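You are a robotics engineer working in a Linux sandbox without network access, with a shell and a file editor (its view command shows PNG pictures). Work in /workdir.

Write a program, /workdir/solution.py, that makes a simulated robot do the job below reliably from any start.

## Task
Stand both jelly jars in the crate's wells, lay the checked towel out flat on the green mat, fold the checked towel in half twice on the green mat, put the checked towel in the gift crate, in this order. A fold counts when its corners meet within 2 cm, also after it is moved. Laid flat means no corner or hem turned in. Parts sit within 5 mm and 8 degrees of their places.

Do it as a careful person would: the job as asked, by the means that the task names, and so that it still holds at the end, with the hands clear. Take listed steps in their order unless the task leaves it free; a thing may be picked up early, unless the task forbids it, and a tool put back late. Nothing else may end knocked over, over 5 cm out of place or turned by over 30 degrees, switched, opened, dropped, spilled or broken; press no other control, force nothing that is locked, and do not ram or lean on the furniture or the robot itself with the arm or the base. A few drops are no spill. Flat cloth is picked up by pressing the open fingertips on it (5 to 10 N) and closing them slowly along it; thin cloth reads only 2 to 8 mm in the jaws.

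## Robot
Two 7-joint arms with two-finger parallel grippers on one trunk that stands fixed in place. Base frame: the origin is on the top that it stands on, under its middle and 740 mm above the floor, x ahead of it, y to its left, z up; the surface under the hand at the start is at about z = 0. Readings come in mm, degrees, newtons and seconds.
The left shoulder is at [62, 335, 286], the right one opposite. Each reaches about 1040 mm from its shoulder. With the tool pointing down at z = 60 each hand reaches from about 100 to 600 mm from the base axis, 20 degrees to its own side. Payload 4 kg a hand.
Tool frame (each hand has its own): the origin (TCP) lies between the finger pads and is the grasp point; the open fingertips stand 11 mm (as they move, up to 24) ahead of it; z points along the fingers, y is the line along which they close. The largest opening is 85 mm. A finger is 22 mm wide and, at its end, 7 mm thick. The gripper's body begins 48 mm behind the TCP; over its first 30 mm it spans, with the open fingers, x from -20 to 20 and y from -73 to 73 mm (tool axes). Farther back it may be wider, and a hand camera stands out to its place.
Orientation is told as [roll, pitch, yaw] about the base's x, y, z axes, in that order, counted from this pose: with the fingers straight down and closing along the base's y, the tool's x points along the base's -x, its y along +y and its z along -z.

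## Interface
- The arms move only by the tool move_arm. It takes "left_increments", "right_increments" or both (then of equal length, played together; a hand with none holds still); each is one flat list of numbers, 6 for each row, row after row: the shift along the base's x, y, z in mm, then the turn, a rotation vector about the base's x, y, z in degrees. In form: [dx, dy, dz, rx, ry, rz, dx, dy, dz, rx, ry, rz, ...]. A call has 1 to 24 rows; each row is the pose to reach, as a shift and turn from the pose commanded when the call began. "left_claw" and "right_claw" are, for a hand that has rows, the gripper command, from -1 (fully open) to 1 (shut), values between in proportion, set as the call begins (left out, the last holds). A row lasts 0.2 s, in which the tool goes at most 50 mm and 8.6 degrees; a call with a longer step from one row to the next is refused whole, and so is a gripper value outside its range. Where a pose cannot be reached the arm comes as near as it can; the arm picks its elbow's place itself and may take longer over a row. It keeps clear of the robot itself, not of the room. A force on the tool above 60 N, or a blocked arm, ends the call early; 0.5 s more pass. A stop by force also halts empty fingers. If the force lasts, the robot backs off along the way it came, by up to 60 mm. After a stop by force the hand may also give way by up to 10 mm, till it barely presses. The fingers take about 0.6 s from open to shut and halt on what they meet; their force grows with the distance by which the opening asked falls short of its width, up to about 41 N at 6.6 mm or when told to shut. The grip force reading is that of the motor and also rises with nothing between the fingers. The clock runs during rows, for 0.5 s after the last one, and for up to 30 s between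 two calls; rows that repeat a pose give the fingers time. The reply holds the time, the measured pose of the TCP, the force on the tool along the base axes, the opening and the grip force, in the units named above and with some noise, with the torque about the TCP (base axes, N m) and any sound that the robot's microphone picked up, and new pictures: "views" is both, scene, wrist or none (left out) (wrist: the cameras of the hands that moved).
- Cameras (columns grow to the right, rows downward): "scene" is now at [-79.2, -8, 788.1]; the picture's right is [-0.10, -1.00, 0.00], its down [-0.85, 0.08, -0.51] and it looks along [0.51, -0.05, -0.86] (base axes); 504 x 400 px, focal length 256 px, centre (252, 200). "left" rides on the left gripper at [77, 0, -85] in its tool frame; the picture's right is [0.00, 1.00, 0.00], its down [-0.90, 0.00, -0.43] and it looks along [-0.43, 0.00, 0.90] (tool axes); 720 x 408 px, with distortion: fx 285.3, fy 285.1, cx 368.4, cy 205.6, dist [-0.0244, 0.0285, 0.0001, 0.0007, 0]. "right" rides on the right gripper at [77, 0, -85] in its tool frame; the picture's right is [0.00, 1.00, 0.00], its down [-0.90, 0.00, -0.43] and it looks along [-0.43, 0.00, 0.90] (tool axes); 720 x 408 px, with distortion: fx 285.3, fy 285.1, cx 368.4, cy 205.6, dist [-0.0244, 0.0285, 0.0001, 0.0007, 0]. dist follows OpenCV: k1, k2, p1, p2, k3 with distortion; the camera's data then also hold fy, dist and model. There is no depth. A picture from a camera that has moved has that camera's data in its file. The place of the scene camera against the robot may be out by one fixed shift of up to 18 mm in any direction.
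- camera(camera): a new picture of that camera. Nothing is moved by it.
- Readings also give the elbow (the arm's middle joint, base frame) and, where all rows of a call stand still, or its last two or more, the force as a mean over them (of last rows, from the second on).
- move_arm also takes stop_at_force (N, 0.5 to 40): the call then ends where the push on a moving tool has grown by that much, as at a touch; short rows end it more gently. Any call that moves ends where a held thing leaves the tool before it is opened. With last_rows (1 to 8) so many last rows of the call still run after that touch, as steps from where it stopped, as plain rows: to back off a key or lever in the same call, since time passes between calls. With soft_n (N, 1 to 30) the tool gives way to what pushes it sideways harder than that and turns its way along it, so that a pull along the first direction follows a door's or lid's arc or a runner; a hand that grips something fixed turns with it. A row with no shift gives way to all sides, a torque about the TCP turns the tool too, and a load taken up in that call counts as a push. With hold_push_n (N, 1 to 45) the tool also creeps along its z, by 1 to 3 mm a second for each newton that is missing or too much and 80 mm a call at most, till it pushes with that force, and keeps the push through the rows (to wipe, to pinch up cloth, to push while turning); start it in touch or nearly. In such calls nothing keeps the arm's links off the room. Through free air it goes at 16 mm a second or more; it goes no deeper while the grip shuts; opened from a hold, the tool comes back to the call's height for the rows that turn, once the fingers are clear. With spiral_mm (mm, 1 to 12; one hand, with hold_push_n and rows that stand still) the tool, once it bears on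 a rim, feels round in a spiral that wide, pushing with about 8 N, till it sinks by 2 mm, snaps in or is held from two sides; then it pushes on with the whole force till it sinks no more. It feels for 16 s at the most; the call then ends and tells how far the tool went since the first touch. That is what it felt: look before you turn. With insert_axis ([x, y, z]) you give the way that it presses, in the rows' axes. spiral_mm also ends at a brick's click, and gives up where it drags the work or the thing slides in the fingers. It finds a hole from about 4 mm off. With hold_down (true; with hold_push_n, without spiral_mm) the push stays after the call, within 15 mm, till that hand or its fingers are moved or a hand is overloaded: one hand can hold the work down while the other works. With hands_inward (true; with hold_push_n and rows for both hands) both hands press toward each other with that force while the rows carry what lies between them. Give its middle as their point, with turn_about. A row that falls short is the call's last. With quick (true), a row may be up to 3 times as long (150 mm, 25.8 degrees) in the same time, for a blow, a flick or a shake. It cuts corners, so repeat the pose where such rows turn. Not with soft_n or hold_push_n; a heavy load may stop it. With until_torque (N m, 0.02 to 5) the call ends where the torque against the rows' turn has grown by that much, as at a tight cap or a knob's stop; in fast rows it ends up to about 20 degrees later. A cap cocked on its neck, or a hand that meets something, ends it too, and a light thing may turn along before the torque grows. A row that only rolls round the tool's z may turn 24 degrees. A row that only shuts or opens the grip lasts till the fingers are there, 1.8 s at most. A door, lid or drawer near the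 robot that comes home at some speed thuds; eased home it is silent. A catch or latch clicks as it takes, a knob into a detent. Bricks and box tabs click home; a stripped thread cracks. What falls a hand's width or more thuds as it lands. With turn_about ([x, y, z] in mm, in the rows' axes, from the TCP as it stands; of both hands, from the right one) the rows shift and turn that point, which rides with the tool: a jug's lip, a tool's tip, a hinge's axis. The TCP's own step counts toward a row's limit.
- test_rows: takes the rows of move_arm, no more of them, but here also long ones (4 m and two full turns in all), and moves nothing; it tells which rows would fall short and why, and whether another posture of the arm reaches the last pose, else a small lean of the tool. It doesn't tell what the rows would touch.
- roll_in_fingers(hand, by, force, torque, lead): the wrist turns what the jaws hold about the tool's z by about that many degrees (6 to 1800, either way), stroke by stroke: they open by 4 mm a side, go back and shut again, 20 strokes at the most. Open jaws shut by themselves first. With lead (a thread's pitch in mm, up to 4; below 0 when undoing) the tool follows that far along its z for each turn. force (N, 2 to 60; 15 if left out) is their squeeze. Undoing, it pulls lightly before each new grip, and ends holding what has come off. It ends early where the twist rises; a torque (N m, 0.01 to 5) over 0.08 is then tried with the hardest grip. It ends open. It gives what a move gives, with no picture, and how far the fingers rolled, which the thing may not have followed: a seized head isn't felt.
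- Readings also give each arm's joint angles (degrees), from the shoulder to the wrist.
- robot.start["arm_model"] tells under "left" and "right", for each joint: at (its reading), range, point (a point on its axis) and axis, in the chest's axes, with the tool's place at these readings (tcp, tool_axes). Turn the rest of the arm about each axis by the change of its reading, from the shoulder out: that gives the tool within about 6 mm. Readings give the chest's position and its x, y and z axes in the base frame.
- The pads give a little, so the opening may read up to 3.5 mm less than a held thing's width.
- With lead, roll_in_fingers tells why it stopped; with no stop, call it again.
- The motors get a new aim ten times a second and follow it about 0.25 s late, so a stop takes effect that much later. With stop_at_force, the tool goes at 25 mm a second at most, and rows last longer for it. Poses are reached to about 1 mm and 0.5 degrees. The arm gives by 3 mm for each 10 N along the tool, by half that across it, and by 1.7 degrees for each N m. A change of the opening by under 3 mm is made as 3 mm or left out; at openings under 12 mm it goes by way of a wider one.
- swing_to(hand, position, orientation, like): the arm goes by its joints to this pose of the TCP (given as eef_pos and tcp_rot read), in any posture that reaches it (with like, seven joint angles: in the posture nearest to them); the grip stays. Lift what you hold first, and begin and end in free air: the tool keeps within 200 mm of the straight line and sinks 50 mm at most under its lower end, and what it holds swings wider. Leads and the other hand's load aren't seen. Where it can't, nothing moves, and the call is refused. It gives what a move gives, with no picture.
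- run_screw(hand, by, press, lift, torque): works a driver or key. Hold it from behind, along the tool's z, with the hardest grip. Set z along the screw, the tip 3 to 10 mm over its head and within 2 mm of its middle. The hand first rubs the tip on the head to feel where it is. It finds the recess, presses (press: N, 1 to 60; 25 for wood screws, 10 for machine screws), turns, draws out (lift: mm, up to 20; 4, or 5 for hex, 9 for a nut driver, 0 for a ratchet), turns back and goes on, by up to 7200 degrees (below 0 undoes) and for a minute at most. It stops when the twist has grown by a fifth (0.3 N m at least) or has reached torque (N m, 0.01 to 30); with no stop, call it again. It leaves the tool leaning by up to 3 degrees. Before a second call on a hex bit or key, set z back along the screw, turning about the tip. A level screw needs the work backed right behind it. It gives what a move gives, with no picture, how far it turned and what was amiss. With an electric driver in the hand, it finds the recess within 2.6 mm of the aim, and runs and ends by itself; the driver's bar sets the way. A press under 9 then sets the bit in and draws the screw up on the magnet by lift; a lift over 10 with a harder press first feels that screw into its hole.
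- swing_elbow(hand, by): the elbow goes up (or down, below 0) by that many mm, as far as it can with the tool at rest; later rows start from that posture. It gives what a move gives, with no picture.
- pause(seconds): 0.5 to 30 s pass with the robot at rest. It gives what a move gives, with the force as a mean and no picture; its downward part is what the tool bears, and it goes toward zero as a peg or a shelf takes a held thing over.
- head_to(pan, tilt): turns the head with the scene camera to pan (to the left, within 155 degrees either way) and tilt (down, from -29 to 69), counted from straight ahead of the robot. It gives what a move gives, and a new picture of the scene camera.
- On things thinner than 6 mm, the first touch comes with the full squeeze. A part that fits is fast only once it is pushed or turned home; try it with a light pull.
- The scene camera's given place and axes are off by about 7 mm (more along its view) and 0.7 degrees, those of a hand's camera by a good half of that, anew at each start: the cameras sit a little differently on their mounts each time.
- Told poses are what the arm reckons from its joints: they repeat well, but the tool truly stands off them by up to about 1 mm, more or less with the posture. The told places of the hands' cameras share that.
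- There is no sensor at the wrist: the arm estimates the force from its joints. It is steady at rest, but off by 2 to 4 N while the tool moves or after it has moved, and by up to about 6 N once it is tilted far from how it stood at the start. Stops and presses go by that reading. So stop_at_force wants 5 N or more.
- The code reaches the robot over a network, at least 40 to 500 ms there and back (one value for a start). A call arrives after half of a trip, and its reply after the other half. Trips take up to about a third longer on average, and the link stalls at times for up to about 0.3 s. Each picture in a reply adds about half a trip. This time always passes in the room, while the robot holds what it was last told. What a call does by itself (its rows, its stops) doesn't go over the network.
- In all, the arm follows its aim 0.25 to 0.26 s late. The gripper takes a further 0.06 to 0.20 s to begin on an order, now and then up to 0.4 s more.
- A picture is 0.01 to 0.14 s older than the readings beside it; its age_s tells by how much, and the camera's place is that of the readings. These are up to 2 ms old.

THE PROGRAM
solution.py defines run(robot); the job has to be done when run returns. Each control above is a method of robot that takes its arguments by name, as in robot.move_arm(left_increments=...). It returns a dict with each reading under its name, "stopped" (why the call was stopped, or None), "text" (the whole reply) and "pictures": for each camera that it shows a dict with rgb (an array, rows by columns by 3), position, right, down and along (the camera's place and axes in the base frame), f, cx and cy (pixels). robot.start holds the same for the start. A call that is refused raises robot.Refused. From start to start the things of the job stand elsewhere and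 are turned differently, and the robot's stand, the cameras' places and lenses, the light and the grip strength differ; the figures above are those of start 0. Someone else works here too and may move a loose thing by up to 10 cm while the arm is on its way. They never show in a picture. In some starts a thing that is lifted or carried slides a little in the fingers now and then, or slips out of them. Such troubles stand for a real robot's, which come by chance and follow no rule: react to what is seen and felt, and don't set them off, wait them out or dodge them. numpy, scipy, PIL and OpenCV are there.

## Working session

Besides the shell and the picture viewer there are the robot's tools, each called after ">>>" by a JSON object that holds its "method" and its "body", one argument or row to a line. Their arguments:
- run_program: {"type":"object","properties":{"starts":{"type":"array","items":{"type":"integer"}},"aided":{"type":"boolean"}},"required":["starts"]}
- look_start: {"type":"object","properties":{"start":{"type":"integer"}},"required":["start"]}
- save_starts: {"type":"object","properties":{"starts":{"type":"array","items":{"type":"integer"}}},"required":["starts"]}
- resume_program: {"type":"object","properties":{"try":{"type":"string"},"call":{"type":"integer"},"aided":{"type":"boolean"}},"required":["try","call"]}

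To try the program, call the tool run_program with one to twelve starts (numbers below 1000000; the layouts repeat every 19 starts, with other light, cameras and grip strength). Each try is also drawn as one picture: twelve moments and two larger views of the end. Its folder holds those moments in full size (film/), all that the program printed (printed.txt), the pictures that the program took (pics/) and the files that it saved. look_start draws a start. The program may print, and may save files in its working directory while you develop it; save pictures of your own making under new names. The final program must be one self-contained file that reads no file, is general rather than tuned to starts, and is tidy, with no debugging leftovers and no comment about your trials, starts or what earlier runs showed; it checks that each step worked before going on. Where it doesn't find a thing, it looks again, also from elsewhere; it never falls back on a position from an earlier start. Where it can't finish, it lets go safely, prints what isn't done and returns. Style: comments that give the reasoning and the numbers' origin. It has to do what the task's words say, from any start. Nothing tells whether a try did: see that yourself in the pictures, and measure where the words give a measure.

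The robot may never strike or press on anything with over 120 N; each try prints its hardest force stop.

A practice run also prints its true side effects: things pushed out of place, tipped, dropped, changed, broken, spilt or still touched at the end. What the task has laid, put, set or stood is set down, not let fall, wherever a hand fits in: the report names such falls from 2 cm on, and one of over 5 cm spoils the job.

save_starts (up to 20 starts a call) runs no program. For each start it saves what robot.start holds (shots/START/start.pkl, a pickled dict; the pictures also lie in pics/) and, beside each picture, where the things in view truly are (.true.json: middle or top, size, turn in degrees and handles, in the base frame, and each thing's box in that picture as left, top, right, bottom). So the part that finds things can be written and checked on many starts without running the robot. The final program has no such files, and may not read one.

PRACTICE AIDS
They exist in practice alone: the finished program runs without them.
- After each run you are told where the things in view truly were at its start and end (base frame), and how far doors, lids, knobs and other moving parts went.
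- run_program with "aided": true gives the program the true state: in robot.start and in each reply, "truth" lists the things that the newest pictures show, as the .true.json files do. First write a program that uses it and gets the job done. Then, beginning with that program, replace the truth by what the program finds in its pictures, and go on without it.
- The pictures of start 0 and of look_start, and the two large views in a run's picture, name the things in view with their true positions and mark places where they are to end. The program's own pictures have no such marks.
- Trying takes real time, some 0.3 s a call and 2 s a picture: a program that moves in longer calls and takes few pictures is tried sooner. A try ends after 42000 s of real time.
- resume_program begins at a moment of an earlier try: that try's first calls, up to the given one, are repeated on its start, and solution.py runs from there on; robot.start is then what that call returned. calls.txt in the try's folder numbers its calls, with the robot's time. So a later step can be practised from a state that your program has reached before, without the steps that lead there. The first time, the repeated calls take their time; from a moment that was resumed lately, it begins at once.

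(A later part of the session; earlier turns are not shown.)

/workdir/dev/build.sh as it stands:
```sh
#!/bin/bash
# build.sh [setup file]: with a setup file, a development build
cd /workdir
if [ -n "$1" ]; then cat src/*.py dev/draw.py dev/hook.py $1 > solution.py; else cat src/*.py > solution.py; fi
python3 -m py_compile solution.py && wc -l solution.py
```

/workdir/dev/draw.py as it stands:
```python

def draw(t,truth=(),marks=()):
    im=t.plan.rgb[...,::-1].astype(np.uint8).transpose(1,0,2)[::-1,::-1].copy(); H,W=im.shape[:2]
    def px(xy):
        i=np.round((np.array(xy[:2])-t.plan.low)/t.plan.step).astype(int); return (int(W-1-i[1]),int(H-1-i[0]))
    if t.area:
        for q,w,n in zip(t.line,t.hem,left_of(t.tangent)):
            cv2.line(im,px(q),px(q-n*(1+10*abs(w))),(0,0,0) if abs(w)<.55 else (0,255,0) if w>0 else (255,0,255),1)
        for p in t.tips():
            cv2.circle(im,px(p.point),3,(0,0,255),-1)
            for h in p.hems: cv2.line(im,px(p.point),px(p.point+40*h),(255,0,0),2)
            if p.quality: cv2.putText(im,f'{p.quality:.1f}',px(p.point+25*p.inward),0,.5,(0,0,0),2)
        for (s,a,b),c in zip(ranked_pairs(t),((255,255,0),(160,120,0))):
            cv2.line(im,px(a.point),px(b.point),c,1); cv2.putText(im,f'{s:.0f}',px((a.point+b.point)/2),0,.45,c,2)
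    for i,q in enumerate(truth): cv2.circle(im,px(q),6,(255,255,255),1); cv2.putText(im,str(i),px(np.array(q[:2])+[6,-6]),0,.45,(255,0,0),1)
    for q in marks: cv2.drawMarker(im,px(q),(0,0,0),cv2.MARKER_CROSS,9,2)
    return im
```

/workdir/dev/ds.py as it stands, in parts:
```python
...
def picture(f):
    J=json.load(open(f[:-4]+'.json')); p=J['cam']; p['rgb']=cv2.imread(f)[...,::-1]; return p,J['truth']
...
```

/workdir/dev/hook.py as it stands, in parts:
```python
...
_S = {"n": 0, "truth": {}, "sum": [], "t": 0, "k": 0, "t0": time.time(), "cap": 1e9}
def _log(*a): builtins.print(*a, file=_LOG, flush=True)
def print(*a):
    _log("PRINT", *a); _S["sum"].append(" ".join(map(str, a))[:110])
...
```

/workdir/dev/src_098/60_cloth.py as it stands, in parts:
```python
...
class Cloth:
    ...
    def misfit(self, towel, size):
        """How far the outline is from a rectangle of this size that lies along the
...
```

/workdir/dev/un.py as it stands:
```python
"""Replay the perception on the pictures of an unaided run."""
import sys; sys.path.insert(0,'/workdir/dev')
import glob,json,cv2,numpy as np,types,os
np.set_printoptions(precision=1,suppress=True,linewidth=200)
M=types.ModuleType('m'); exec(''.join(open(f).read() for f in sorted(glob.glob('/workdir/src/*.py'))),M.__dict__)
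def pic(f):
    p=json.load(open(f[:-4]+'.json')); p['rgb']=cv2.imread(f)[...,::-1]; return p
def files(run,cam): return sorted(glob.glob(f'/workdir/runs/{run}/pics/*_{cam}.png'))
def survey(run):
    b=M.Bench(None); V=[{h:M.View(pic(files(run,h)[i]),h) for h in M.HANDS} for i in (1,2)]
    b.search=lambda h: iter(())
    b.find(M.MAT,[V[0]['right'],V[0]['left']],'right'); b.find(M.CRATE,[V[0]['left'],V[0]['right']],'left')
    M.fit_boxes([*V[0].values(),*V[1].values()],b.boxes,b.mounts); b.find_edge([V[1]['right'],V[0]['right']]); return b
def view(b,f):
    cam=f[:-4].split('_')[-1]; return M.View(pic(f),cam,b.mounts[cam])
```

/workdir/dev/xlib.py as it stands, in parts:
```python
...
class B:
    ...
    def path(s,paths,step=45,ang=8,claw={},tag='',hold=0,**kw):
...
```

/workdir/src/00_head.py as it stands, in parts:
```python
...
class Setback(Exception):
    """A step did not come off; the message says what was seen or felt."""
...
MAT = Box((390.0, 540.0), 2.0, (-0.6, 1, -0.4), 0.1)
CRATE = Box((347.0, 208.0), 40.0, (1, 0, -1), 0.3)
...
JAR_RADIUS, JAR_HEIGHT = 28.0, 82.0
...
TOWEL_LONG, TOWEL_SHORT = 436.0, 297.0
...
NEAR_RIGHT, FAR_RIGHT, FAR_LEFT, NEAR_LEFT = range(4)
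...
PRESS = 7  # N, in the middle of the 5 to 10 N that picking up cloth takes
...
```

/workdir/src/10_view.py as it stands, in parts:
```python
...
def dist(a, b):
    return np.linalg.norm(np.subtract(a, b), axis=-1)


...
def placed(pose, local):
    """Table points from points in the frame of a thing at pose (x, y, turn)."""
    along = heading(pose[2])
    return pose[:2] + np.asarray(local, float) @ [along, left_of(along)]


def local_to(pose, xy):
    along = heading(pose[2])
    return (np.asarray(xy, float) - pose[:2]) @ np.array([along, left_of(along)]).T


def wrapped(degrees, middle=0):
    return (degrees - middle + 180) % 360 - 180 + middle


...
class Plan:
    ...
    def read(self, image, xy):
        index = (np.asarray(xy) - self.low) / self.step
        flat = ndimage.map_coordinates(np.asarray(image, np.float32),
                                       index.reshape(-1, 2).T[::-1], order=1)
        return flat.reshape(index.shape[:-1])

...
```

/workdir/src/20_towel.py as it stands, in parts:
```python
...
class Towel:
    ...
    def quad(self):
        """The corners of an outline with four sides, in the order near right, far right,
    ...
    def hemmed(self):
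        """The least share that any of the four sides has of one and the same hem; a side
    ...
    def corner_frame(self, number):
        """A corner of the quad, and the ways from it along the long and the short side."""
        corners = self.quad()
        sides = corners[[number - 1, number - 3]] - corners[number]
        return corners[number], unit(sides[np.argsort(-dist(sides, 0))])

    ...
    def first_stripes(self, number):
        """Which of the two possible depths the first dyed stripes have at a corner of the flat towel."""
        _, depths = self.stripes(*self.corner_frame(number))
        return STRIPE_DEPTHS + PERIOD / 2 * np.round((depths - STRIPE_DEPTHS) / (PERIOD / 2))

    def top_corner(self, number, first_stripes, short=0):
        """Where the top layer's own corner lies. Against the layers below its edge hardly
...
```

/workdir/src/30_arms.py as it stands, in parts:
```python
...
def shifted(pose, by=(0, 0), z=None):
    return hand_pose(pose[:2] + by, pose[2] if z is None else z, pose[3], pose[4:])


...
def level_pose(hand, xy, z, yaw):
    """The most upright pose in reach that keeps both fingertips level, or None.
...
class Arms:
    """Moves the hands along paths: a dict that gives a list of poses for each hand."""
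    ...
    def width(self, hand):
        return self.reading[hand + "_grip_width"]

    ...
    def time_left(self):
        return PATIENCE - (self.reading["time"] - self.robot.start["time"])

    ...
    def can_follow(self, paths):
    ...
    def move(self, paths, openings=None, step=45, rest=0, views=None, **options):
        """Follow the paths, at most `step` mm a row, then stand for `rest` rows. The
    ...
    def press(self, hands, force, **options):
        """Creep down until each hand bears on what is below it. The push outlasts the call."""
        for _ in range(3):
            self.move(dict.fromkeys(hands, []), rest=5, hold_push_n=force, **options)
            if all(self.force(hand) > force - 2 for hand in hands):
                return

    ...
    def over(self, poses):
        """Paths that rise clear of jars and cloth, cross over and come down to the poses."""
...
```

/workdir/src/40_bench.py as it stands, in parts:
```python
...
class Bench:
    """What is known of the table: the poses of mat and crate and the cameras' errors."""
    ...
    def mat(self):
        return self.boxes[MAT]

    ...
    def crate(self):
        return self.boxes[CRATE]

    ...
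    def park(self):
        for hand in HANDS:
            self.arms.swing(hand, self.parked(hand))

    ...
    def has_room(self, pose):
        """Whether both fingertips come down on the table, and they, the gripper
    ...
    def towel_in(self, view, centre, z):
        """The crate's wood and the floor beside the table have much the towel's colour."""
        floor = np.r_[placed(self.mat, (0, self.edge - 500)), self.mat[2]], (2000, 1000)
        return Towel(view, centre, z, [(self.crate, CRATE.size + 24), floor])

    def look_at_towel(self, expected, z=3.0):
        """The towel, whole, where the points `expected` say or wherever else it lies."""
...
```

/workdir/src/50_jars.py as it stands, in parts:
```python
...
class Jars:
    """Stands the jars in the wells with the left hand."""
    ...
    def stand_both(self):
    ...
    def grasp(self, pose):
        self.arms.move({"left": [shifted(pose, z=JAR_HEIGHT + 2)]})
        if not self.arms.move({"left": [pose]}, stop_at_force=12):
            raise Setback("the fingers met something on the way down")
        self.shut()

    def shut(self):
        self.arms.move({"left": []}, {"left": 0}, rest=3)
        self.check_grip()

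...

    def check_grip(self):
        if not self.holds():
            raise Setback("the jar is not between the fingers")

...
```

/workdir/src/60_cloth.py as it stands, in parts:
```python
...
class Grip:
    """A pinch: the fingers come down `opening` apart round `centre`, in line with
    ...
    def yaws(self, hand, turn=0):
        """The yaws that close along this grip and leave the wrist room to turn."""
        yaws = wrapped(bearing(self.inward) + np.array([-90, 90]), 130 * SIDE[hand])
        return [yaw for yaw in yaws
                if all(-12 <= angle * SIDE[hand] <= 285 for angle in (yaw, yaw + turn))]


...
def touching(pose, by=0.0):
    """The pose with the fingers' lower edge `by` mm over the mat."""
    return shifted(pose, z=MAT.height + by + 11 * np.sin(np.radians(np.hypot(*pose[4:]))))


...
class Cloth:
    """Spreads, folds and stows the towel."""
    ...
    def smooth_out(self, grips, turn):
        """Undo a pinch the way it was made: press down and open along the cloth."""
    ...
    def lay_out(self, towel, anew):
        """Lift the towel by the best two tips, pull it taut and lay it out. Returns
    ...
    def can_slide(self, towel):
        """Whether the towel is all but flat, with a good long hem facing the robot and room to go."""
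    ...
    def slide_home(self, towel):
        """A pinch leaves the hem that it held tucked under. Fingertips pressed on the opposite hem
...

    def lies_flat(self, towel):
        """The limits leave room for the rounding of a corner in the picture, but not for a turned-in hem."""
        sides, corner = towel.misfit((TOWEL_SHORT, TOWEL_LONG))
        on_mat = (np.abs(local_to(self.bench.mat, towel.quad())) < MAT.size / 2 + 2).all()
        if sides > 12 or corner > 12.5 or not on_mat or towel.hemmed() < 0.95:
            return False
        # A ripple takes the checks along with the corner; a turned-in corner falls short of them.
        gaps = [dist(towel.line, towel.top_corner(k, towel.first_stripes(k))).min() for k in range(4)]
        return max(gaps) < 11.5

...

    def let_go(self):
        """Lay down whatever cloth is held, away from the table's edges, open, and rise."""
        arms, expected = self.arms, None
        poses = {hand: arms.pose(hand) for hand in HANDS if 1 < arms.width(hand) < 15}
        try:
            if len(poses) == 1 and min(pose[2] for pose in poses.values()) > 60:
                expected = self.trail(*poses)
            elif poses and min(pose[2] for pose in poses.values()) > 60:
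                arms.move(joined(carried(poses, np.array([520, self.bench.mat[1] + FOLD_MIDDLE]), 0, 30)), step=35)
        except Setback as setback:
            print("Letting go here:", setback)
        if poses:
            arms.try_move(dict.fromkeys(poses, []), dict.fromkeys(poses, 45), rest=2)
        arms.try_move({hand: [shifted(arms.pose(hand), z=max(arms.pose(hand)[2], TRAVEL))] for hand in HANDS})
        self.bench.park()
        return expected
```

View /tmp/m.png

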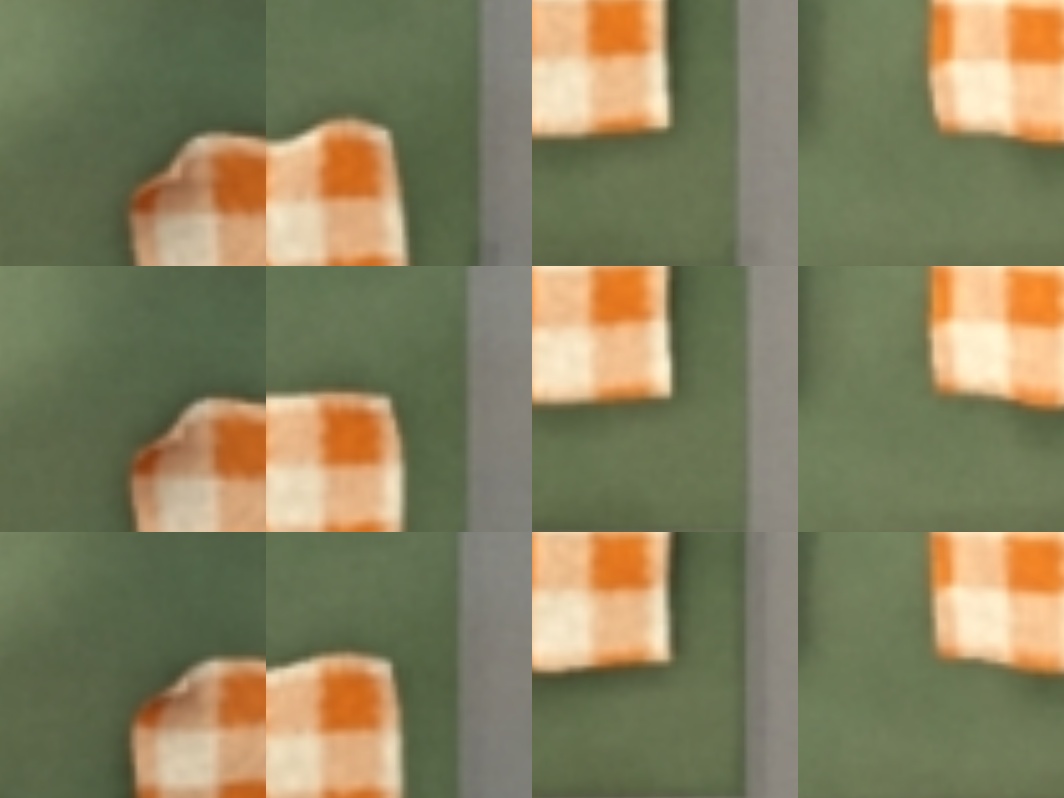

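```bash
cd /workdir; python3 - <<'E'
p='src/60_cloth.py'; s=open(p).read()
old=s[s.index("    def lies_flat("):s.index("    def let_go(")]
new='''    def lies_open(self, towel):
        """Whether the towel is on the mat at its full size, with no hem turned in."""
        sides, _ = towel.misfit((TOWEL_SHORT, TOWEL_LONG))
        on_mat = (np.abs(local_to(self.bench.mat, towel.quad())) < MAT.size / 2 + 2).all()
        return sides < 12 and on_mat and towel.hemmed() > 0.95

    def rumpled(self, towel, ripple):
        """The numbers of the corners that are drawn in by more than a ripple, or turned in. A ripple
        takes the checks along with the corner; a turned-in corner falls short of them, by more
        than the rounding of a corner in the picture."""
        return [k for k, corner in enumerate(towel.quad()) if dist(towel.line, corner).min() > ripple
                or dist(towel.line, towel.top_corner(k, towel.first_stripes(k))).min() > 11.5]

    def stroke_corner(self, towel, number):
        """Press the fingertips down inside a corner and part them: the inner one
        holds the cloth and the outer one irons the corner out."""
        arms = self.arms
        corner, ways = towel.corner_frame(number)
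        grip = Grip(corner + 16 * ways.sum(0), ways.sum(0), 50)
        hand = "right" if number in (NEAR_RIGHT, FAR_RIGHT) else "left"
        for yaw in grip.yaws(hand):
            pose = level_pose(hand, grip.point, 0, yaw)
            if pose is not None and self.bench.has_room(pose) and arms.can_follow(arms.over({hand: pose})):
                arms.move(arms.over({hand: shifted(pose, z=70)}), {hand: 6})
                arms.move({hand: [touching(pose, 5)]}, step=35)
                arms.press([hand], PRESS - 2)
                self.smooth_out({hand: grip}, 0)
                self.bench.park()
                return

    def spread(self, expected):
        """Lay the towel out until it is flat on the mat. A fold that runs straight down
        from the hands can survive any number of lays, so without progress another side is taken."""
        best, idle, stroked = 0, 0, False
        while True:
            towel = self.bench.look_at_towel(expected)
            # A ripple that ironing does not remove is set in the cloth, and a little more of it is let pass.
            rumpled = self.rumpled(towel, 15 if stroked else 12.5) if self.lies_open(towel) else None
            if rumpled == []:
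                return towel
            if self.arms.time_left() < 0:
                raise Setback("the towel does not lie flat")
            best, idle = (towel.area, 0) if towel.area > 1.03 * best else (best, idle + 1)
            stroked = bool(rumpled) and not stroked
            try:
                if stroked:
                    for number in rumpled:
                        self.stroke_corner(towel, number)
                elif self.can_slide(towel):
                    expected = self.slide_home(towel)
                else:
                    anew = idle >= 3
                    best = 0 if anew else best
                    expected = self.lay_out(towel, anew)
            except Setback as setback:
                print("Trying the towel again:", setback)
                expected, best = self.let_go() or towel.line, 0

'''
s=s.replace(old,new); open(p,'w').write(s)
E
grep -n "lies_flat\|misfit(" src/*.py; cat > dev/j2.py <<'E'
def setup(k):
    _S["cap"] = 1500
def _run(robot):
    bench = Bench(Arms(robot)); jars = Jars(bench); arms = bench.arms
    bench.boxes.update({MAT: np.array(MATP), CRATE: np.array(CRATEP)}); bench.mounts.update(left=np.array(LM), right=np.array(RM)); bench.edge = -299
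    show = Jars.take_stock
    def take_stock(self):
        r = show(self)
        J = [(t["centre"], t["tilt"], t["yaw"]) for t in arms.reading.get("truth") or [] if "jar" in t["name"]]
        _log("STOCK", r, J); _S["sum"].append(f"stock {len(r[0])},{len(r[1])},{len(r[2])}")
        return r
    Jars.take_stock = take_stock
    try: jars.stand_both()
    except Setback as s: print("Not done", s)
E
python3 - <<'E'
import sys; sys.path.insert(0,'/workdir/dev')
from un import *
b=survey('100_start310')
open('/workdir/dev/j2.py','a').write(f"MATP,CRATEP,LM,RM={b.mat.tolist()},{b.crate.tolist()},{b.mounts['left'].tolist()},{b.mounts['right'].tolist()}\n")
run='100_start309'; b=survey(run); c=M.Cloth(b)
for n in (282,308,334):
    t=b.towel_in(view(b,f'/workdir/runs/{run}/pics/{n:03d}_right.png'),M.placed(b.mat,(25,8)),3.0)
    print(c.lies_open(t),c.rumpled(t,12.5),c.rumpled(t,15))
for k in range(4):
    corner,ways=t.corner_frame(k); g=M.Grip(corner+16*ways.sum(0),ways.sum(0),50); h='right' if k<2 else 'left'
    print(k,corner,[(y,p:=M.level_pose(h,g.point,0,y),p is not None and b.has_room(p)) for y in g.yaws(h)])
E
sed -n 1,32p runs/100_start310/calls.txt | tail -12; dev/build.sh dev/j2.py
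```

```text
src/20_towel.py:170:    def misfit(self, size):
src/60_cloth.py:317:        sides, _ = towel.misfit((TOWEL_SHORT, TOWEL_LONG))
src/65_fold.py:86:        if max(strip.misfit(size)) > 13 or dist(*self.covered) > 11:
src/65_fold.py:91:        if max(square.misfit(SQUARE_SIZE - (0, overhang))) > 24:
True [0] []
True [0] []
True [0] [0]
0 [ 161.5 -427.1] [(np.float64(-44.674608743634394), array([ 195. , -393.2,    0. ,  -44.7,   17.8,  -17.6]), np.True_), (np.float64(-224.6746087436344), None, False)]
1 [ 461.5 -424.6] [(np.float64(-134.3390217018043), array([ 427.4, -391.2,    0. , -134.3,   -0. ,   -0. ]), np.True_)]
2 [455.2   9.2] [(np.float64(135.61024715079157), array([422. , -24.8,   0. , 135.6,  -0. ,   0. ]), np.True_)]
3 [160.3   7.2] [(np.float64(225.27466010896143), array([194.1, -26.3,   0. , 225.3,  -0. ,  -0. ]), np.True_), (np.float64(45.27466010896143), array([194.1, -26.3,   0. ,  45.3,   0. ,   0. ]), np.True_)]
21 68.2 s move_arm
22 70.0 s move_arm
23 71.4 s move_arm
24 74.0 s move_arm
25 76.0 s move_arm
26 77.4 s move_arm
27 78.1 s move_arm
28 80.1 s move_arm
29 81.1 s move_arm
30 84.3 s move_arm
31 92.5 s swing_to
32 94.3 s move_arm
2142 solution.py
```

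>>> {"method": "resume_program", "body": {
  "try": "100_start310",
  "call": 30,
  "aided": true
}}

```text
start 310: the program ran to its end; ended at 229 s after 53 calls; force stops 0; side effects: none; picture: runs/101_start310/film.png
truly, at the start (base frame, mm): cactus jelly jar middle [602.0, 305.0, 41.0], turned 139.0 degrees; cactus jelly jar middle [216.0, 349.0, 41.0], turned 72.0 degrees; checked towel middle [526.0, -273.0, 22.0], its own corners [[584.0, -413.0, 12.0], [505.0, -369.0, 3.0], [470.0, -180.0, 3.0], [581.0, -290.0, 43.0]], 22% lying open; green mat top [285.0, -220.0, 2.0], turned 90.0 degrees; gift crate top [269.0, 185.0, 5.0], turned 90.0 degrees; gift crate middle [303.0, 185.0, 20.0], turned 90.0 degrees
truly, at the end (base frame, mm): cactus jelly jar middle [440.0, 114.0, 46.0], turned 144.0 degrees; cactus jelly jar middle [436.0, 248.0, 46.0], turned 48.0 degrees; checked towel middle [526.0, -273.0, 22.0], its own corners [[584.0, -413.0, 12.0], [505.0, -369.0, 3.0], [470.0, -180.0, 3.0], [581.0, -290.0, 43.0]], 22% lying open; green mat top [285.0, -220.0, 2.0], turned 90.0 degrees; gift crate top [267.0, 175.0, 5.0], turned 92.0 degrees; gift crate middle [301.0, 177.0, 20.0], turned 92.0 degrees; press lid middle [348.0, 565.0, 21.0], turned 90.0 degrees
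stock 1,0,5 | Trying a jar again: the jar is not between the fingers | stock 1,1,0 | Trying a jar again: the fingers met something on the way down | stock 1,1,0 | Trying a jar again: the jar is not between the fingers | stock 1,1,0 | stock 0,0,0 | sim 229s wall 369s
```

```bash
cd /workdir; cut -c1-230 runs/101_start310/log.txt; ls runs/101_start310
```

```text
1 look.try_move t 86.5 {'left_claw': -1.0, 'right_claw': -1.0}  l:[400.4 243.4 298.3 179.7 -12.2   0.3] F[0.9, 0.3, -0.3] w85.3  q[ 21  -2   4   4 -18] r:[ 420.1 -381.7  260.4  -90.3   -0.    -0. ] F[1.0, 1.1, 0.2] w85.3  q[-45  1
2 search.swing t 94.9 {'hand': 'left', 'position': [330.0, 341.07010188025095, 332.9204313136087], 'orientation': [0.0, 10.000000000000002, 90.0], 'like': [-10, 25, -45, 90, 18, 75, 55]} 
3 look.try_move t 96.8 {'left_claw': -1.0}  l:[329.8 337.  310.   89.7  -0.   10.2] F[2.6, 1.2, -2.1] w85.3  q[ -3  -4   9  -9 105]
4 search.swing t 100.8 {'hand': 'left', 'position': [540.0, 341.07010188025095, 332.9204313136087], 'orientation': [0.0, 10.000000000000002, 90.0], 'like': [-10, 25, -45, 90, 18, 75, 55]} 
5 look.try_move t 102.6 {'left_claw': -1.0}  l:[540.  337.3 310.4  90.3   0.   10.1] F[1.9, 0.8, -1.8] w85.3  q[-34  31 -47  12  80]
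6 search.swing t 105.9 {'hand': 'left', 'position': [540.0, 101.07010188025096, 332.9204313136087], 'orientation': [0.0, 10.000000000000002, 90.0], 'like': [-10, 25, -45, 90, 18, 75, 55]} 
7 look.try_move t 107.7 {'left_claw': -1.0}  l:[539.3  97.1 310.3  89.8   0.2  10.1] F[1.4, 1.4, -0.8] w85.3  q[  4  30 -28   5  60]
8 search.swing t 110.9 {'hand': 'left', 'position': [330.0, 101.07010188025096, 332.9204313136087], 'orientation': [0.0, 10.000000000000002, 90.0], 'like': [-10, 25, -45, 90, 18, 75, 55]} 
9 look.try_move t 112.7 {'left_claw': -1.0}  l:[330.   97.2 310.3  90.1   0.1  10.1] F[0.7, 1.9, -0.4] w85.3  q[-21   6 -59  -2  53]
10 search.swing t 118.0 {'hand': 'left', 'position': [330.0, 541.070101880251, 332.9204313136087], 'orientation': [0.0, 10.000000000000002, 90.0], 'like': [-10, 25, -45, 90, 18, 75, 55]} 
11 look.try_move t 119.8 {'left_claw': -1.0}  l:[329.9 536.6 310.2  90.1   0.1  10.3] F[1.5, 2.0, -0.2] w85.3  q[-76  13 -39   0 126]
12 search.swing t 123.0 {'hand': 'left', 'position': [520.0, 541.070101880251, 332.9204313136087], 'orientation': [0.0, 10.000000000000002, 90.0], 'like': [-10, 25, -45, 90, 18, 75, 55]} 
13 look.try_move t 124.8 {'left_claw': -1.0}  l:[520.1 536.4 310.6  90.4   0.1   9.8] F[1.0, 0.9, -0.6] w85.3  q[-51  37 -47  17 100]
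STOCK ([1], [], [array([228. , 334.5]), array([226. , 339.4]), array([225.8, 333. ]), array([221.2, 343.5]), array([224.7, 344.7])]) [([439.0, 117.0, 46.0], 0, 142.0), ([218.0, 317.0, 47.0], 37, 65.0)]
14 look.try_move t 128.7 {'left_claw': -1.0}  l:[227.8 391.9 180.4  90.    0.1  10.2] F[0.7, 2.4, -0.5] w85.3  q[-96  -7 -52 -15 142]
15 look.try_move t 130.9 {'left_claw': -1.0}  l:[222.3 396.8 180.2  90.    0.1  10.2] F[2.6, 1.2, -0.4] w85.3  q[-96  -7 -51 -14 144]
16 stand_both.pick_fallen t 134.6 {'left_claw': -0.88}  l:[216.9 321.4 102.   90.1  23.2  -2.2] F[1.7, 2.1, -1.1] w80.3  q[-36  30 -54  22  54]
17 stand_both.pick_fallen t 138.2 {'stop_at_force': 10}  l:[217.4 321.5  30.8  90.   23.4  -1.9] F[1.5, 0.3, -1.0] w80.3  q[-27  41 -43  34  45]
18 pick_fallen.shut t 140.2 {'left_claw': 1.0}  l:[216.9 321.2  33.3  89.7  23.4  -1.9] F[0.2, 1.7, 5.6] w61.6  q[-27  40 -43  34  45]
PRINT Trying a jar again: the jar is not between the fingers
19 let_go.try_move t 142.5 {'left_claw': -0.84}  l:[217.1 321.1  33.4  89.7  23.4  -1.9] F[1.2, 1.6, -1.8] w78.8  q[-28  40 -43  34  45]
20 let_go.try_move t 143.9   l:[217.5 321.6 137.6  89.6  23.1  -1.9] F[1.7, 0.1, -1.7] w78.8  q[-41  24 -58  17  60]
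21 look.try_move t 148.9 {'left_claw': -1.0, 'right_claw': -1.0}  l:[399.7 243.4 298.6 180.1 -11.8   0.1] F[0.4, 1.7, -1.4] w85.3  q[-59  -3 -71  -1 -11] r:[ 420.  -381.7  260.2  -89.8    0.1    0. ] F[1.5, 0.0, 0.0] w85.3  q[-45 
STOCK ([1], [array([229. , 291.2])], []) [([439.0, 117.0, 46.0], 0, 142.0), ([223.0, 317.0, 47.0], 37, 62.0)]
22 stand_both.pick t 153.1 {'left_claw': -1.0}  l:[223.  293.4 159.6 165.4  16.1  -4.2] F[2.6, 1.5, -0.4] w85.3  q[-46  18 -71  15 -21]
23 stand_both.pick t 155.1 {'left_claw': -1.0}  l:[222.2 297.9  85.8 166.7  16.8  -3.9] F[1.2, 0.5, -1.6] w85.3  q[-31  29 -56  27 -34]
24 stand_both.pick t 157.6 {'left_claw': -1.0}  l:[221.9 297.8 160.3 167.2  16.9  -3.8] F[2.4, 2.1, -1.2] w85.3  q[-46  18 -70  15 -21]
25 stand_both.pick t 160.6 {'left_claw': -1.0}  l:[222.5 298.5 260.8 167.2  16.4  -3.7] F[1.2, 0.9, -0.5] w85.3  q[ -83   10 -103    7  -10]
26 pick.grasp t 163.3   l:[219.6 296.9  83.2 166.6  17.7  -4.1] F[1.0, 1.5, -1.2] w85.3  q[-30  30 -56  28 -35]
27 pick.grasp t 166.1 {'stop_at_force': 12} STOP stopped in row 1 (left hand): the force on the tool changed  l:[220.1 299.6  44.5 166.8  17.4  -4.8] F[2.8, 3.0, 2.5] w85.3  q[-22  35 -48  36 -42]
PRINT Trying a jar again: the fingers met something on the way down
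28 let_go.try_move t 167.7 {'left_claw': -0.84}  l:[220.9 299.7  46.3 166.7  17.2  -4.9] F[3.9, 3.5, 3.2] w80.1  q[-23  35 -48  36 -42]
29 let_go.try_move t 169.1   l:[220.  297.1 137.4 166.7  17.2  -4.3] F[1.9, 1.2, -0.8] w78.5  q[-40  21 -65  18 -25]
30 look.try_move t 172.3 {'left_claw': -1.0, 'right_claw': -1.0}  l:[399.7 244.4 299.1 179.7 -11.9   0.2] F[2.0, 1.4, -1.2] w85.3  q[-70  -9 -75  -8  -2] r:[ 420.  -381.7  260.2  -89.8    0.1    0. ] F[1.5, 0.2, 0.1] w85.3  q[-45 
STOCK ([1], [array([228.2, 288.2])], []) [([439.0, 116.0, 46.0], 0, 143.0), ([222.0, 314.0, 47.0], 37, 62.0)]
31 stand_both.pick t 176.5 {'left_claw': -1.0}  l:[221.8 290.  159.8 164.7  16.2  -4.6] F[3.2, 1.1, -0.1] w85.3  q[-107  -17 -104  -12   26]
32 stand_both.pick t 179.2 {'left_claw': -1.0}  l:[222.4 290.2 259.7 164.2  16.4  -4.8] F[1.8, 1.4, -1.2] w85.3  q[ -87    5 -104    5   -3]
33 stand_both.pick t 181.7 {'left_claw': -1.0}  l:[223.1 294.   86.3 165.7  16.6  -3.9] F[0.5, 0.4, -1.0] w85.3  q[-124  -28 -117  -25   41]
34 stand_both.pick t 184.3 {'left_claw': -1.0}  l:[224.3 293.5 160.1 165.8  16.7  -4.2] F[2.2, 1.0, -2.3] w85.3  q[-110  -17 -106  -12   26]
35 stand_both.pick t 187.0 {'left_claw': -1.0}  l:[223.7 293.6 259.5 165.7  16.2  -4.2] F[2.5, 1.3, -0.9] w85.3  q[ -87    7 -104    5   -5]
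36 pick.grasp t 189.4   l:[223.4 294.8  84.7 165.7  16.6  -4.5] F[1.9, 0.9, -1.1] w85.3  q[-124  -29 -117  -25   41]
37 pick.grasp t 192.0 {'stop_at_force': 12}  l:[225.5 294.9  42.7 165.6  16.4  -4.6] F[3.4, 4.2, 7.0] w85.3  q[-131  -35 -125  -34   49]
38 grasp.shut t 194.0 {'left_claw': 1.0}  l:[227.4 295.8  44.7 165.5  16.2  -5.2] F[5.8, 6.2, 14.6] w65.5  q[-130  -36 -124  -34   48]
PRINT Trying a jar again: the jar is not between the fingers
39 let_go.try_move t 196.4 {'left_claw': -0.84}  l:[227.5 296.   46.  165.4  16.3  -5.3] F[1.6, 0.5, -0.5] w78.8  q[-130  -35 -123  -33   48]
40 let_go.try_move t 197.9   l:[224.1 293.3 134.7 165.6  16.2  -3.8] F[0.8, 1.0, -1.1] w78.8  q[-114  -21 -108  -16   33]
41 look.try_move t 201.1 {'left_claw': -1.0, 'right_claw': -1.0}  l:[398.  242.8 298.9 180.1 -11.6  -0. ] F[0.7, 1.2, -1.0] w85.3  q[-74 -12 -76 -12   1] r:[ 419.8 -381.8  259.8  -90.1   -0.1    0. ] F[1.6, 0.1, 0.2] w85.3  q[-46 
STOCK ([1], [array([214.2, 325. ])], []) [([440.0, 114.0, 46.0], 0, 144.0), ([214.0, 325.0, 41.0], 0, 43.0)]
42 stand_both.pick t 205.0 {'left_claw': -1.0}  l:[206.5 325.3 159.6 176.1  21.   -1.4] F[2.6, -1.1, 0.1] w85.3  q[-120  -20 -104  -12   30]
43 stand_both.pick t 206.9 {'left_claw': -1.0}  l:[204.7 325.9  86.  176.2  21.1  -1.4] F[2.2, 0.6, 0.7] w85.3  q[-134  -31 -115  -25   43]
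44 pick.grasp t 208.5   l:[204.8 326.1  84.1 176.1  21.   -1.4] F[2.1, 0.4, 0.4] w85.3  q[-134  -31 -115  -25   43]
45 pick.grasp t 211.0 {'stop_at_force': 12}  l:[204.2 325.6  40.6 176.6  21.2  -1.4] F[2.1, 2.0, -0.2] w85.3  q[-142  -38 -124  -34   50]
46 grasp.shut t 213.1 {'left_claw': 1.0}  l:[205.1 325.   40.9 176.7  21.8  -1.5] F[2.6, 1.4, -0.8] w55.9  q[-141  -39 -124  -34   50]
47 stand_both.seat t 214.5   l:[204.9 324.9 110.7 176.7  21.8  -1.5] F[1.4, 1.7, -4.2] w55.9  q[-130  -28 -112  -20   38]
48 stand_both.seat t 217.3   l:[426.3 247.8 110.3 182.   21.8   0.6] F[0.4, 1.2, -3.2] w55.9  q[-141  -48 -123  -34   24]
49 stand_both.seat t 218.6   l:[427.1 248.8 111.4 182.   21.7   0.6] F[2.1, 1.2, -3.9] w55.9  q[-141  -48 -123  -34   24]
50 stand_both.seat t 222.4 {'stop_at_force': 8} STOP stopped in row 10 (left hand): the force on the tool changed l:[426.5 247.5  45.3 182.   21.7   0.6] F[1.0, 1.2, -3.0] w55.9  q[-142  -54 -126  -38   26]
51 let_go.try_move t 224.2 {'left_claw': -0.84}  l:[426.6 247.4  45.3 182.   21.7   0.6] F[1.1, 1.0, -0.7] w78.5  q[-142  -54 -126  -38   26]
52 let_go.try_move t 225.8   l:[426.9 247.2 140.8 182.   21.6   0.5] F[2.5, -0.1, -1.4] w78.5  q[-140  -46 -122  -32   22]
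53 look.try_move t 228.9 {'left_claw': -1.0, 'right_claw': -1.0}  l:[396.2 241.8 297.8 180.2 -12.    0.1] F[-0.6, 1.5, -2.4] w85.3  q[-68  -9 -73  -8  -3] r:[ 419.7 -381.7  259.8  -90.1   -0.1    0. ] F[1.8, 0.2, -0.1] w85.3  q[-4
STOCK ([], [], []) [([440.0, 114.0, 46.0], 0, 144.0), ([436.0, 248.0, 46.0], 0, 48.0)]
calls.txt
film
film.png
log.txt
p001_try_move_left.json
p001_try_move_left.png
p001_try_move_right.json
p001_try_move_right.png
p003_try_move_left.json
p003_try_move_left.png
p005_try_move_left.json
p005_try_move_left.png
p007_try_move_left.json
p007_try_move_left.png
p009_try_move_left.json
p009_try_move_left.png
p011_try_move_left.json
p011_try_move_left.png
p013_try_move_left.json
p013_try_move_left.png
p014_try_move_left.json
p014_try_move_left.png
p015_try_move_left.json
p015_try_move_left.png
p021_try_move_left.json
p021_try_move_left.png
p021_try_move_right.json
p021_try_move_right.png
p022_pick_left.json
p022_pick_left.png
p023_pick_left.json
p023_pick_left.png
p024_pick_left.json
p024_pick_left.png
p025_pick_left.json
p025_pick_left.png
p030_try_move_left.json
p030_try_move_left.png
p030_try_move_right.json
p030_try_move_right.png
p031_pick_left.json
p031_pick_left.png
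p032_pick_left.json
p032_pick_left.png
p033_pick_left.json
p033_pick_left.png
p034_pick_left.json
p034_pick_left.png
p035_pick_left.json
p035_pick_left.png
p041_try_move_left.json
p041_try_move_left.png
p041_try_move_right.json
p041_try_move_right.png
p042_pick_left.json
p042_pick_left.png
p043_pick_left.json
p043_pick_left.png
p053_try_move_left.json
p053_try_move_left.png
p053_try_move_right.json
p053_try_move_right.png
pics
printed.txt
solution.py
```

```bash
cd /workdir; python3 - <<'E'
p='src/50_jars.py'; s=open(p).read()
old=s[s.index("    def shut(self):"):s.index("    def check_grip(")]
new='''    def shut(self, askew=3):
        """A grip that is wider than the jar can be `askew` has a crate wall in it."""
        self.arms.move({"left": []}, {"left": 0}, rest=3)
        self.check_grip()
        if self.arms.width("left") > 2 * JAR_RADIUS + askew:
            raise Setback("the fingers hold more than the jar")

    def holds(self):
        """The jaws read a little under the jar's width, less round its lid, and more if it is askew."""
        return -7 < self.arms.width("left") - 2 * JAR_RADIUS < 12

'''
s=s.replace(old,new)
s=s.replace('''                self.shut()
                return wrapped(jar[2] - yaw), lies''','''                self.shut(3 if lies else 12)
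                return wrapped(jar[2] - yaw), lies''')
open(p,'w').write(s)
E
dev/build.sh dev/j2.py
```

```text
2145 solution.py
```

>>> {"method": "resume_program", "body": {
  "try": "100_start310",
  "call": 30,
  "aided": true
}}

```text
start 310: the program ran to its end; ended at 187 s after 36 calls; force stops 0; side effects: none; picture: runs/102_start310/film.png
truly, at the start (base frame, mm): cactus jelly jar middle [602.0, 305.0, 41.0], turned 139.0 degrees; cactus jelly jar middle [216.0, 349.0, 41.0], turned 72.0 degrees; checked towel middle [526.0, -273.0, 22.0], its own corners [[584.0, -413.0, 12.0], [505.0, -369.0, 3.0], [470.0, -180.0, 3.0], [581.0, -290.0, 43.0]], 22% lying open; green mat top [285.0, -220.0, 2.0], turned 90.0 degrees; gift crate top [269.0, 185.0, 5.0], turned 90.0 degrees; gift crate middle [303.0, 185.0, 20.0], turned 90.0 degrees
truly, at the end (base frame, mm): cactus jelly jar middle [439.0, 117.0, 46.0], turned 142.0 degrees; cactus jelly jar middle [442.0, 251.0, 46.0], turned -101.0 degrees; checked towel middle [526.0, -273.0, 22.0], its own corners [[584.0, -413.0, 12.0], [505.0, -369.0, 3.0], [470.0, -180.0, 3.0], [581.0, -290.0, 43.0]], 22% lying open; green mat top [285.0, -220.0, 2.0], turned 90.0 degrees; gift crate top [269.0, 184.0, 5.0], turned 90.0 degrees; gift crate middle [303.0, 184.0, 20.0], turned 90.0 degrees; press lid middle [348.0, 565.0, 21.0], turned 90.0 degrees
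stock 1,0,5 | stock 1,1,0 | stock 0,0,0 | sim 186s wall 293s
```

```bash
cd /workdir; tail -n +14 runs/102_start310/log.txt | cut -c1-200; dev/build.sh; python3 dev/mock2.py 0 | tail -5; python3 -m pyflakes solution.py 2>&1 | head
```

```text
STOCK ([1], [], [array([227.7, 334.4]), array([225.4, 339.9]), array([225.4, 332.6]), array([221.2, 345. ]), array([225.4, 346.5])]) [([439.0, 117.0, 46.0], 0, 142.0), ([218.0, 317.0, 47.0], 37, 65.0)
14 look.try_move t 128.1 {'left_claw': -1.0}  l:[227.9 390.6 180.6  90.   -0.4  10.2] F[2.1, 2.9, -0.6] w85.3  q[-97  -8 -53 -16 144]
15 look.try_move t 130.2 {'left_claw': -1.0}  l:[222.9 397.  180.4  90.1   0.2  10.1] F[2.0, 1.0, -1.2] w85.3  q[-97  -7 -52 -14 144]
16 stand_both.pick_fallen t 133.7 {'left_claw': -0.88}  l:[216.6 321.  101.4  89.9  23.6  -2.1] F[1.8, 0.2, -0.2] w80.3  q[-36  30 -54  22  54]
17 stand_both.pick_fallen t 137.3 {'stop_at_force': 10}  l:[216.9 321.3  31.5  89.9  23.5  -2. ] F[2.6, 1.3, -1.1] w80.3  q[-27  40 -43  34  45]
18 pick_fallen.shut t 139.3 {'left_claw': 1.0}  l:[217.  321.   34.4  89.7  23.8  -2.1] F[0.2, 0.9, 9.4] w61.6  q[-27  40 -43  33  45]
19 stand_both.stand_up t 144.9   l:[403.6 -61.2  53.5 221.    1.8   0.7] F[0.5, 1.7, -2.4] w60.3  q[ 42  43  -8   5 -92]
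20 stand_both.stand_up t 148.1   l:[411.9 -55.3  59.6 221.  -34.1 -29.3] F[-1.3, 1.8, -4.1] w60.1  q[  80   56   16   31 -129]
21 stand_both.stand_up t 150.4 {'stop_at_force': 8} STOP stopped in row 5 (left hand): the force on the tool changed  l:[412.8 -54.8  35.8 220.8 -34.1 -29.6] F[-1.1, 2.7, -4.2] w59.5  q[  80   59   16
22 let_go.try_move t 152.2 {'left_claw': -0.84}  l:[412.7 -54.6  35.7 220.8 -34.1 -29.6] F[-1.1, 3.8, -0.7] w78.5  q[  80   59   16   30 -130]
23 let_go.try_move t 153.6   l:[412.  -54.6 140.7 220.7 -34.  -29.4] F[-0.6, 0.3, -2.3] w78.5  q[  81   49   17   30 -123]
24 look.try_move t 157.9 {'left_claw': -1.0, 'right_claw': -1.0}  l:[399.6 243.  297.9 180.  -11.9  -0.1] F[0.4, 2.5, -1.3] w85.3  q[ 19  -2   2   4 -19] r:[ 420.1 -381.7  260.4  -90.3    0.1   -0. ] 
STOCK ([1], [array([407.8, -53. ])], []) [([439.0, 117.0, 46.0], 0, 142.0), ([409.0, -49.0, 43.0], 0, -149.0)]
25 stand_both.pick t 162.6 {'left_claw': -1.0}  l:[407.8 -53.  159.3 131.7  -0.2   0.1] F[1.0, 1.0, -1.3] w85.3  q[ 40  34 -11   7  -5]
26 stand_both.pick t 164.6 {'left_claw': -1.0}  l:[408.7 -48.   86.5 131.7   0.2   0.1] F[0.8, 1.2, -1.2] w85.3  q[ 40  40 -11   8  -5]
27 pick.grasp t 166.1   l:[407.3 -49.2  84.4 132.2   0.2   0.1] F[0.7, 0.9, 0.2] w85.3  q[ 40  40 -10   8  -6]
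28 pick.grasp t 168.7 {'stop_at_force': 12}  l:[406.8 -47.2  40.3 132.3  -0.2   0.1] F[1.0, 1.1, -1.1] w85.3  q[41 43 -9  9 -7]
29 grasp.shut t 170.7 {'left_claw': 1.0}  l:[407.1 -47.5  40.8 132.3  -0.2   0.1] F[0.8, 1.9, -1.5] w54.9  q[41 43 -9  9 -7]
30 stand_both.seat t 172.3   l:[407.5 -48.  158.  132.3  -0.1   0.1] F[2.1, 0.6, -2.7] w54.9  q[ 40  34 -11   7  -5]
31 stand_both.seat t 175.5   l:[438.8 251.1 158.1 180.   -0.2  -0.3] F[1.6, -0.2, -3.1] w54.9  q[ 13  19   2   0 -11]
32 stand_both.seat t 176.9   l:[439.2 250.  109.7 179.9  -0.1  -0.3] F[-0.2, 1.6, -3.5] w54.9  q[ 13  24   2   0 -10]
33 stand_both.seat t 180.5 {'stop_at_force': 8} STOP stopped in row 9 (left hand): the force on the tool changed  l:[438.9 250.1  50.1 180.    0.    0.2] F[0.7, 1.4, -3.9] w54.9  q[12 30  1 -1 -9]
34 let_go.try_move t 182.3 {'left_claw': -0.84}  l:[439.  250.1  50.1 180.    0.    0.1] F[1.1, 1.2, -1.0] w78.5  q[12 30  1 -1 -9]
35 let_go.try_move t 183.5   l:[439.9 250.  140.7 179.9  -0.2   0.2] F[1.7, 0.7, -2.1] w78.5  q[ 13  20   2  -1 -10]
36 look.try_move t 186.1 {'left_claw': -1.0, 'right_claw': -1.0}  l:[398.3 242.7 297.7 180.2 -12.   -0.1] F[1.5, 1.3, -2.8] w85.3  q[ 18  -2   0   4 -19] r:[ 420.1 -381.6  260.4  -90.3   -0.    -0. ] 
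STOCK ([], [], []) [([439.0, 117.0, 46.0], 0, 142.0), ([442.0, 251.0, 46.0], 0, -101.0)]
2041 solution.py
Both jars stand in their wells.
The towel lies flat on the mat.
It is folded twice.
It lies in the crate.
/tmp/tmpn_j942ct
python3.13: No module named pyflakes
```

```bash
cd /workdir; cat src/*.py | md5sum; md5sum solution.py; ls runs | tail -3
```

```text
839295ecb17d9bb2a4901e5e49563920  -
839295ecb17d9bb2a4901e5e49563920  solution.py
100_start322
101_start310
102_start310
```

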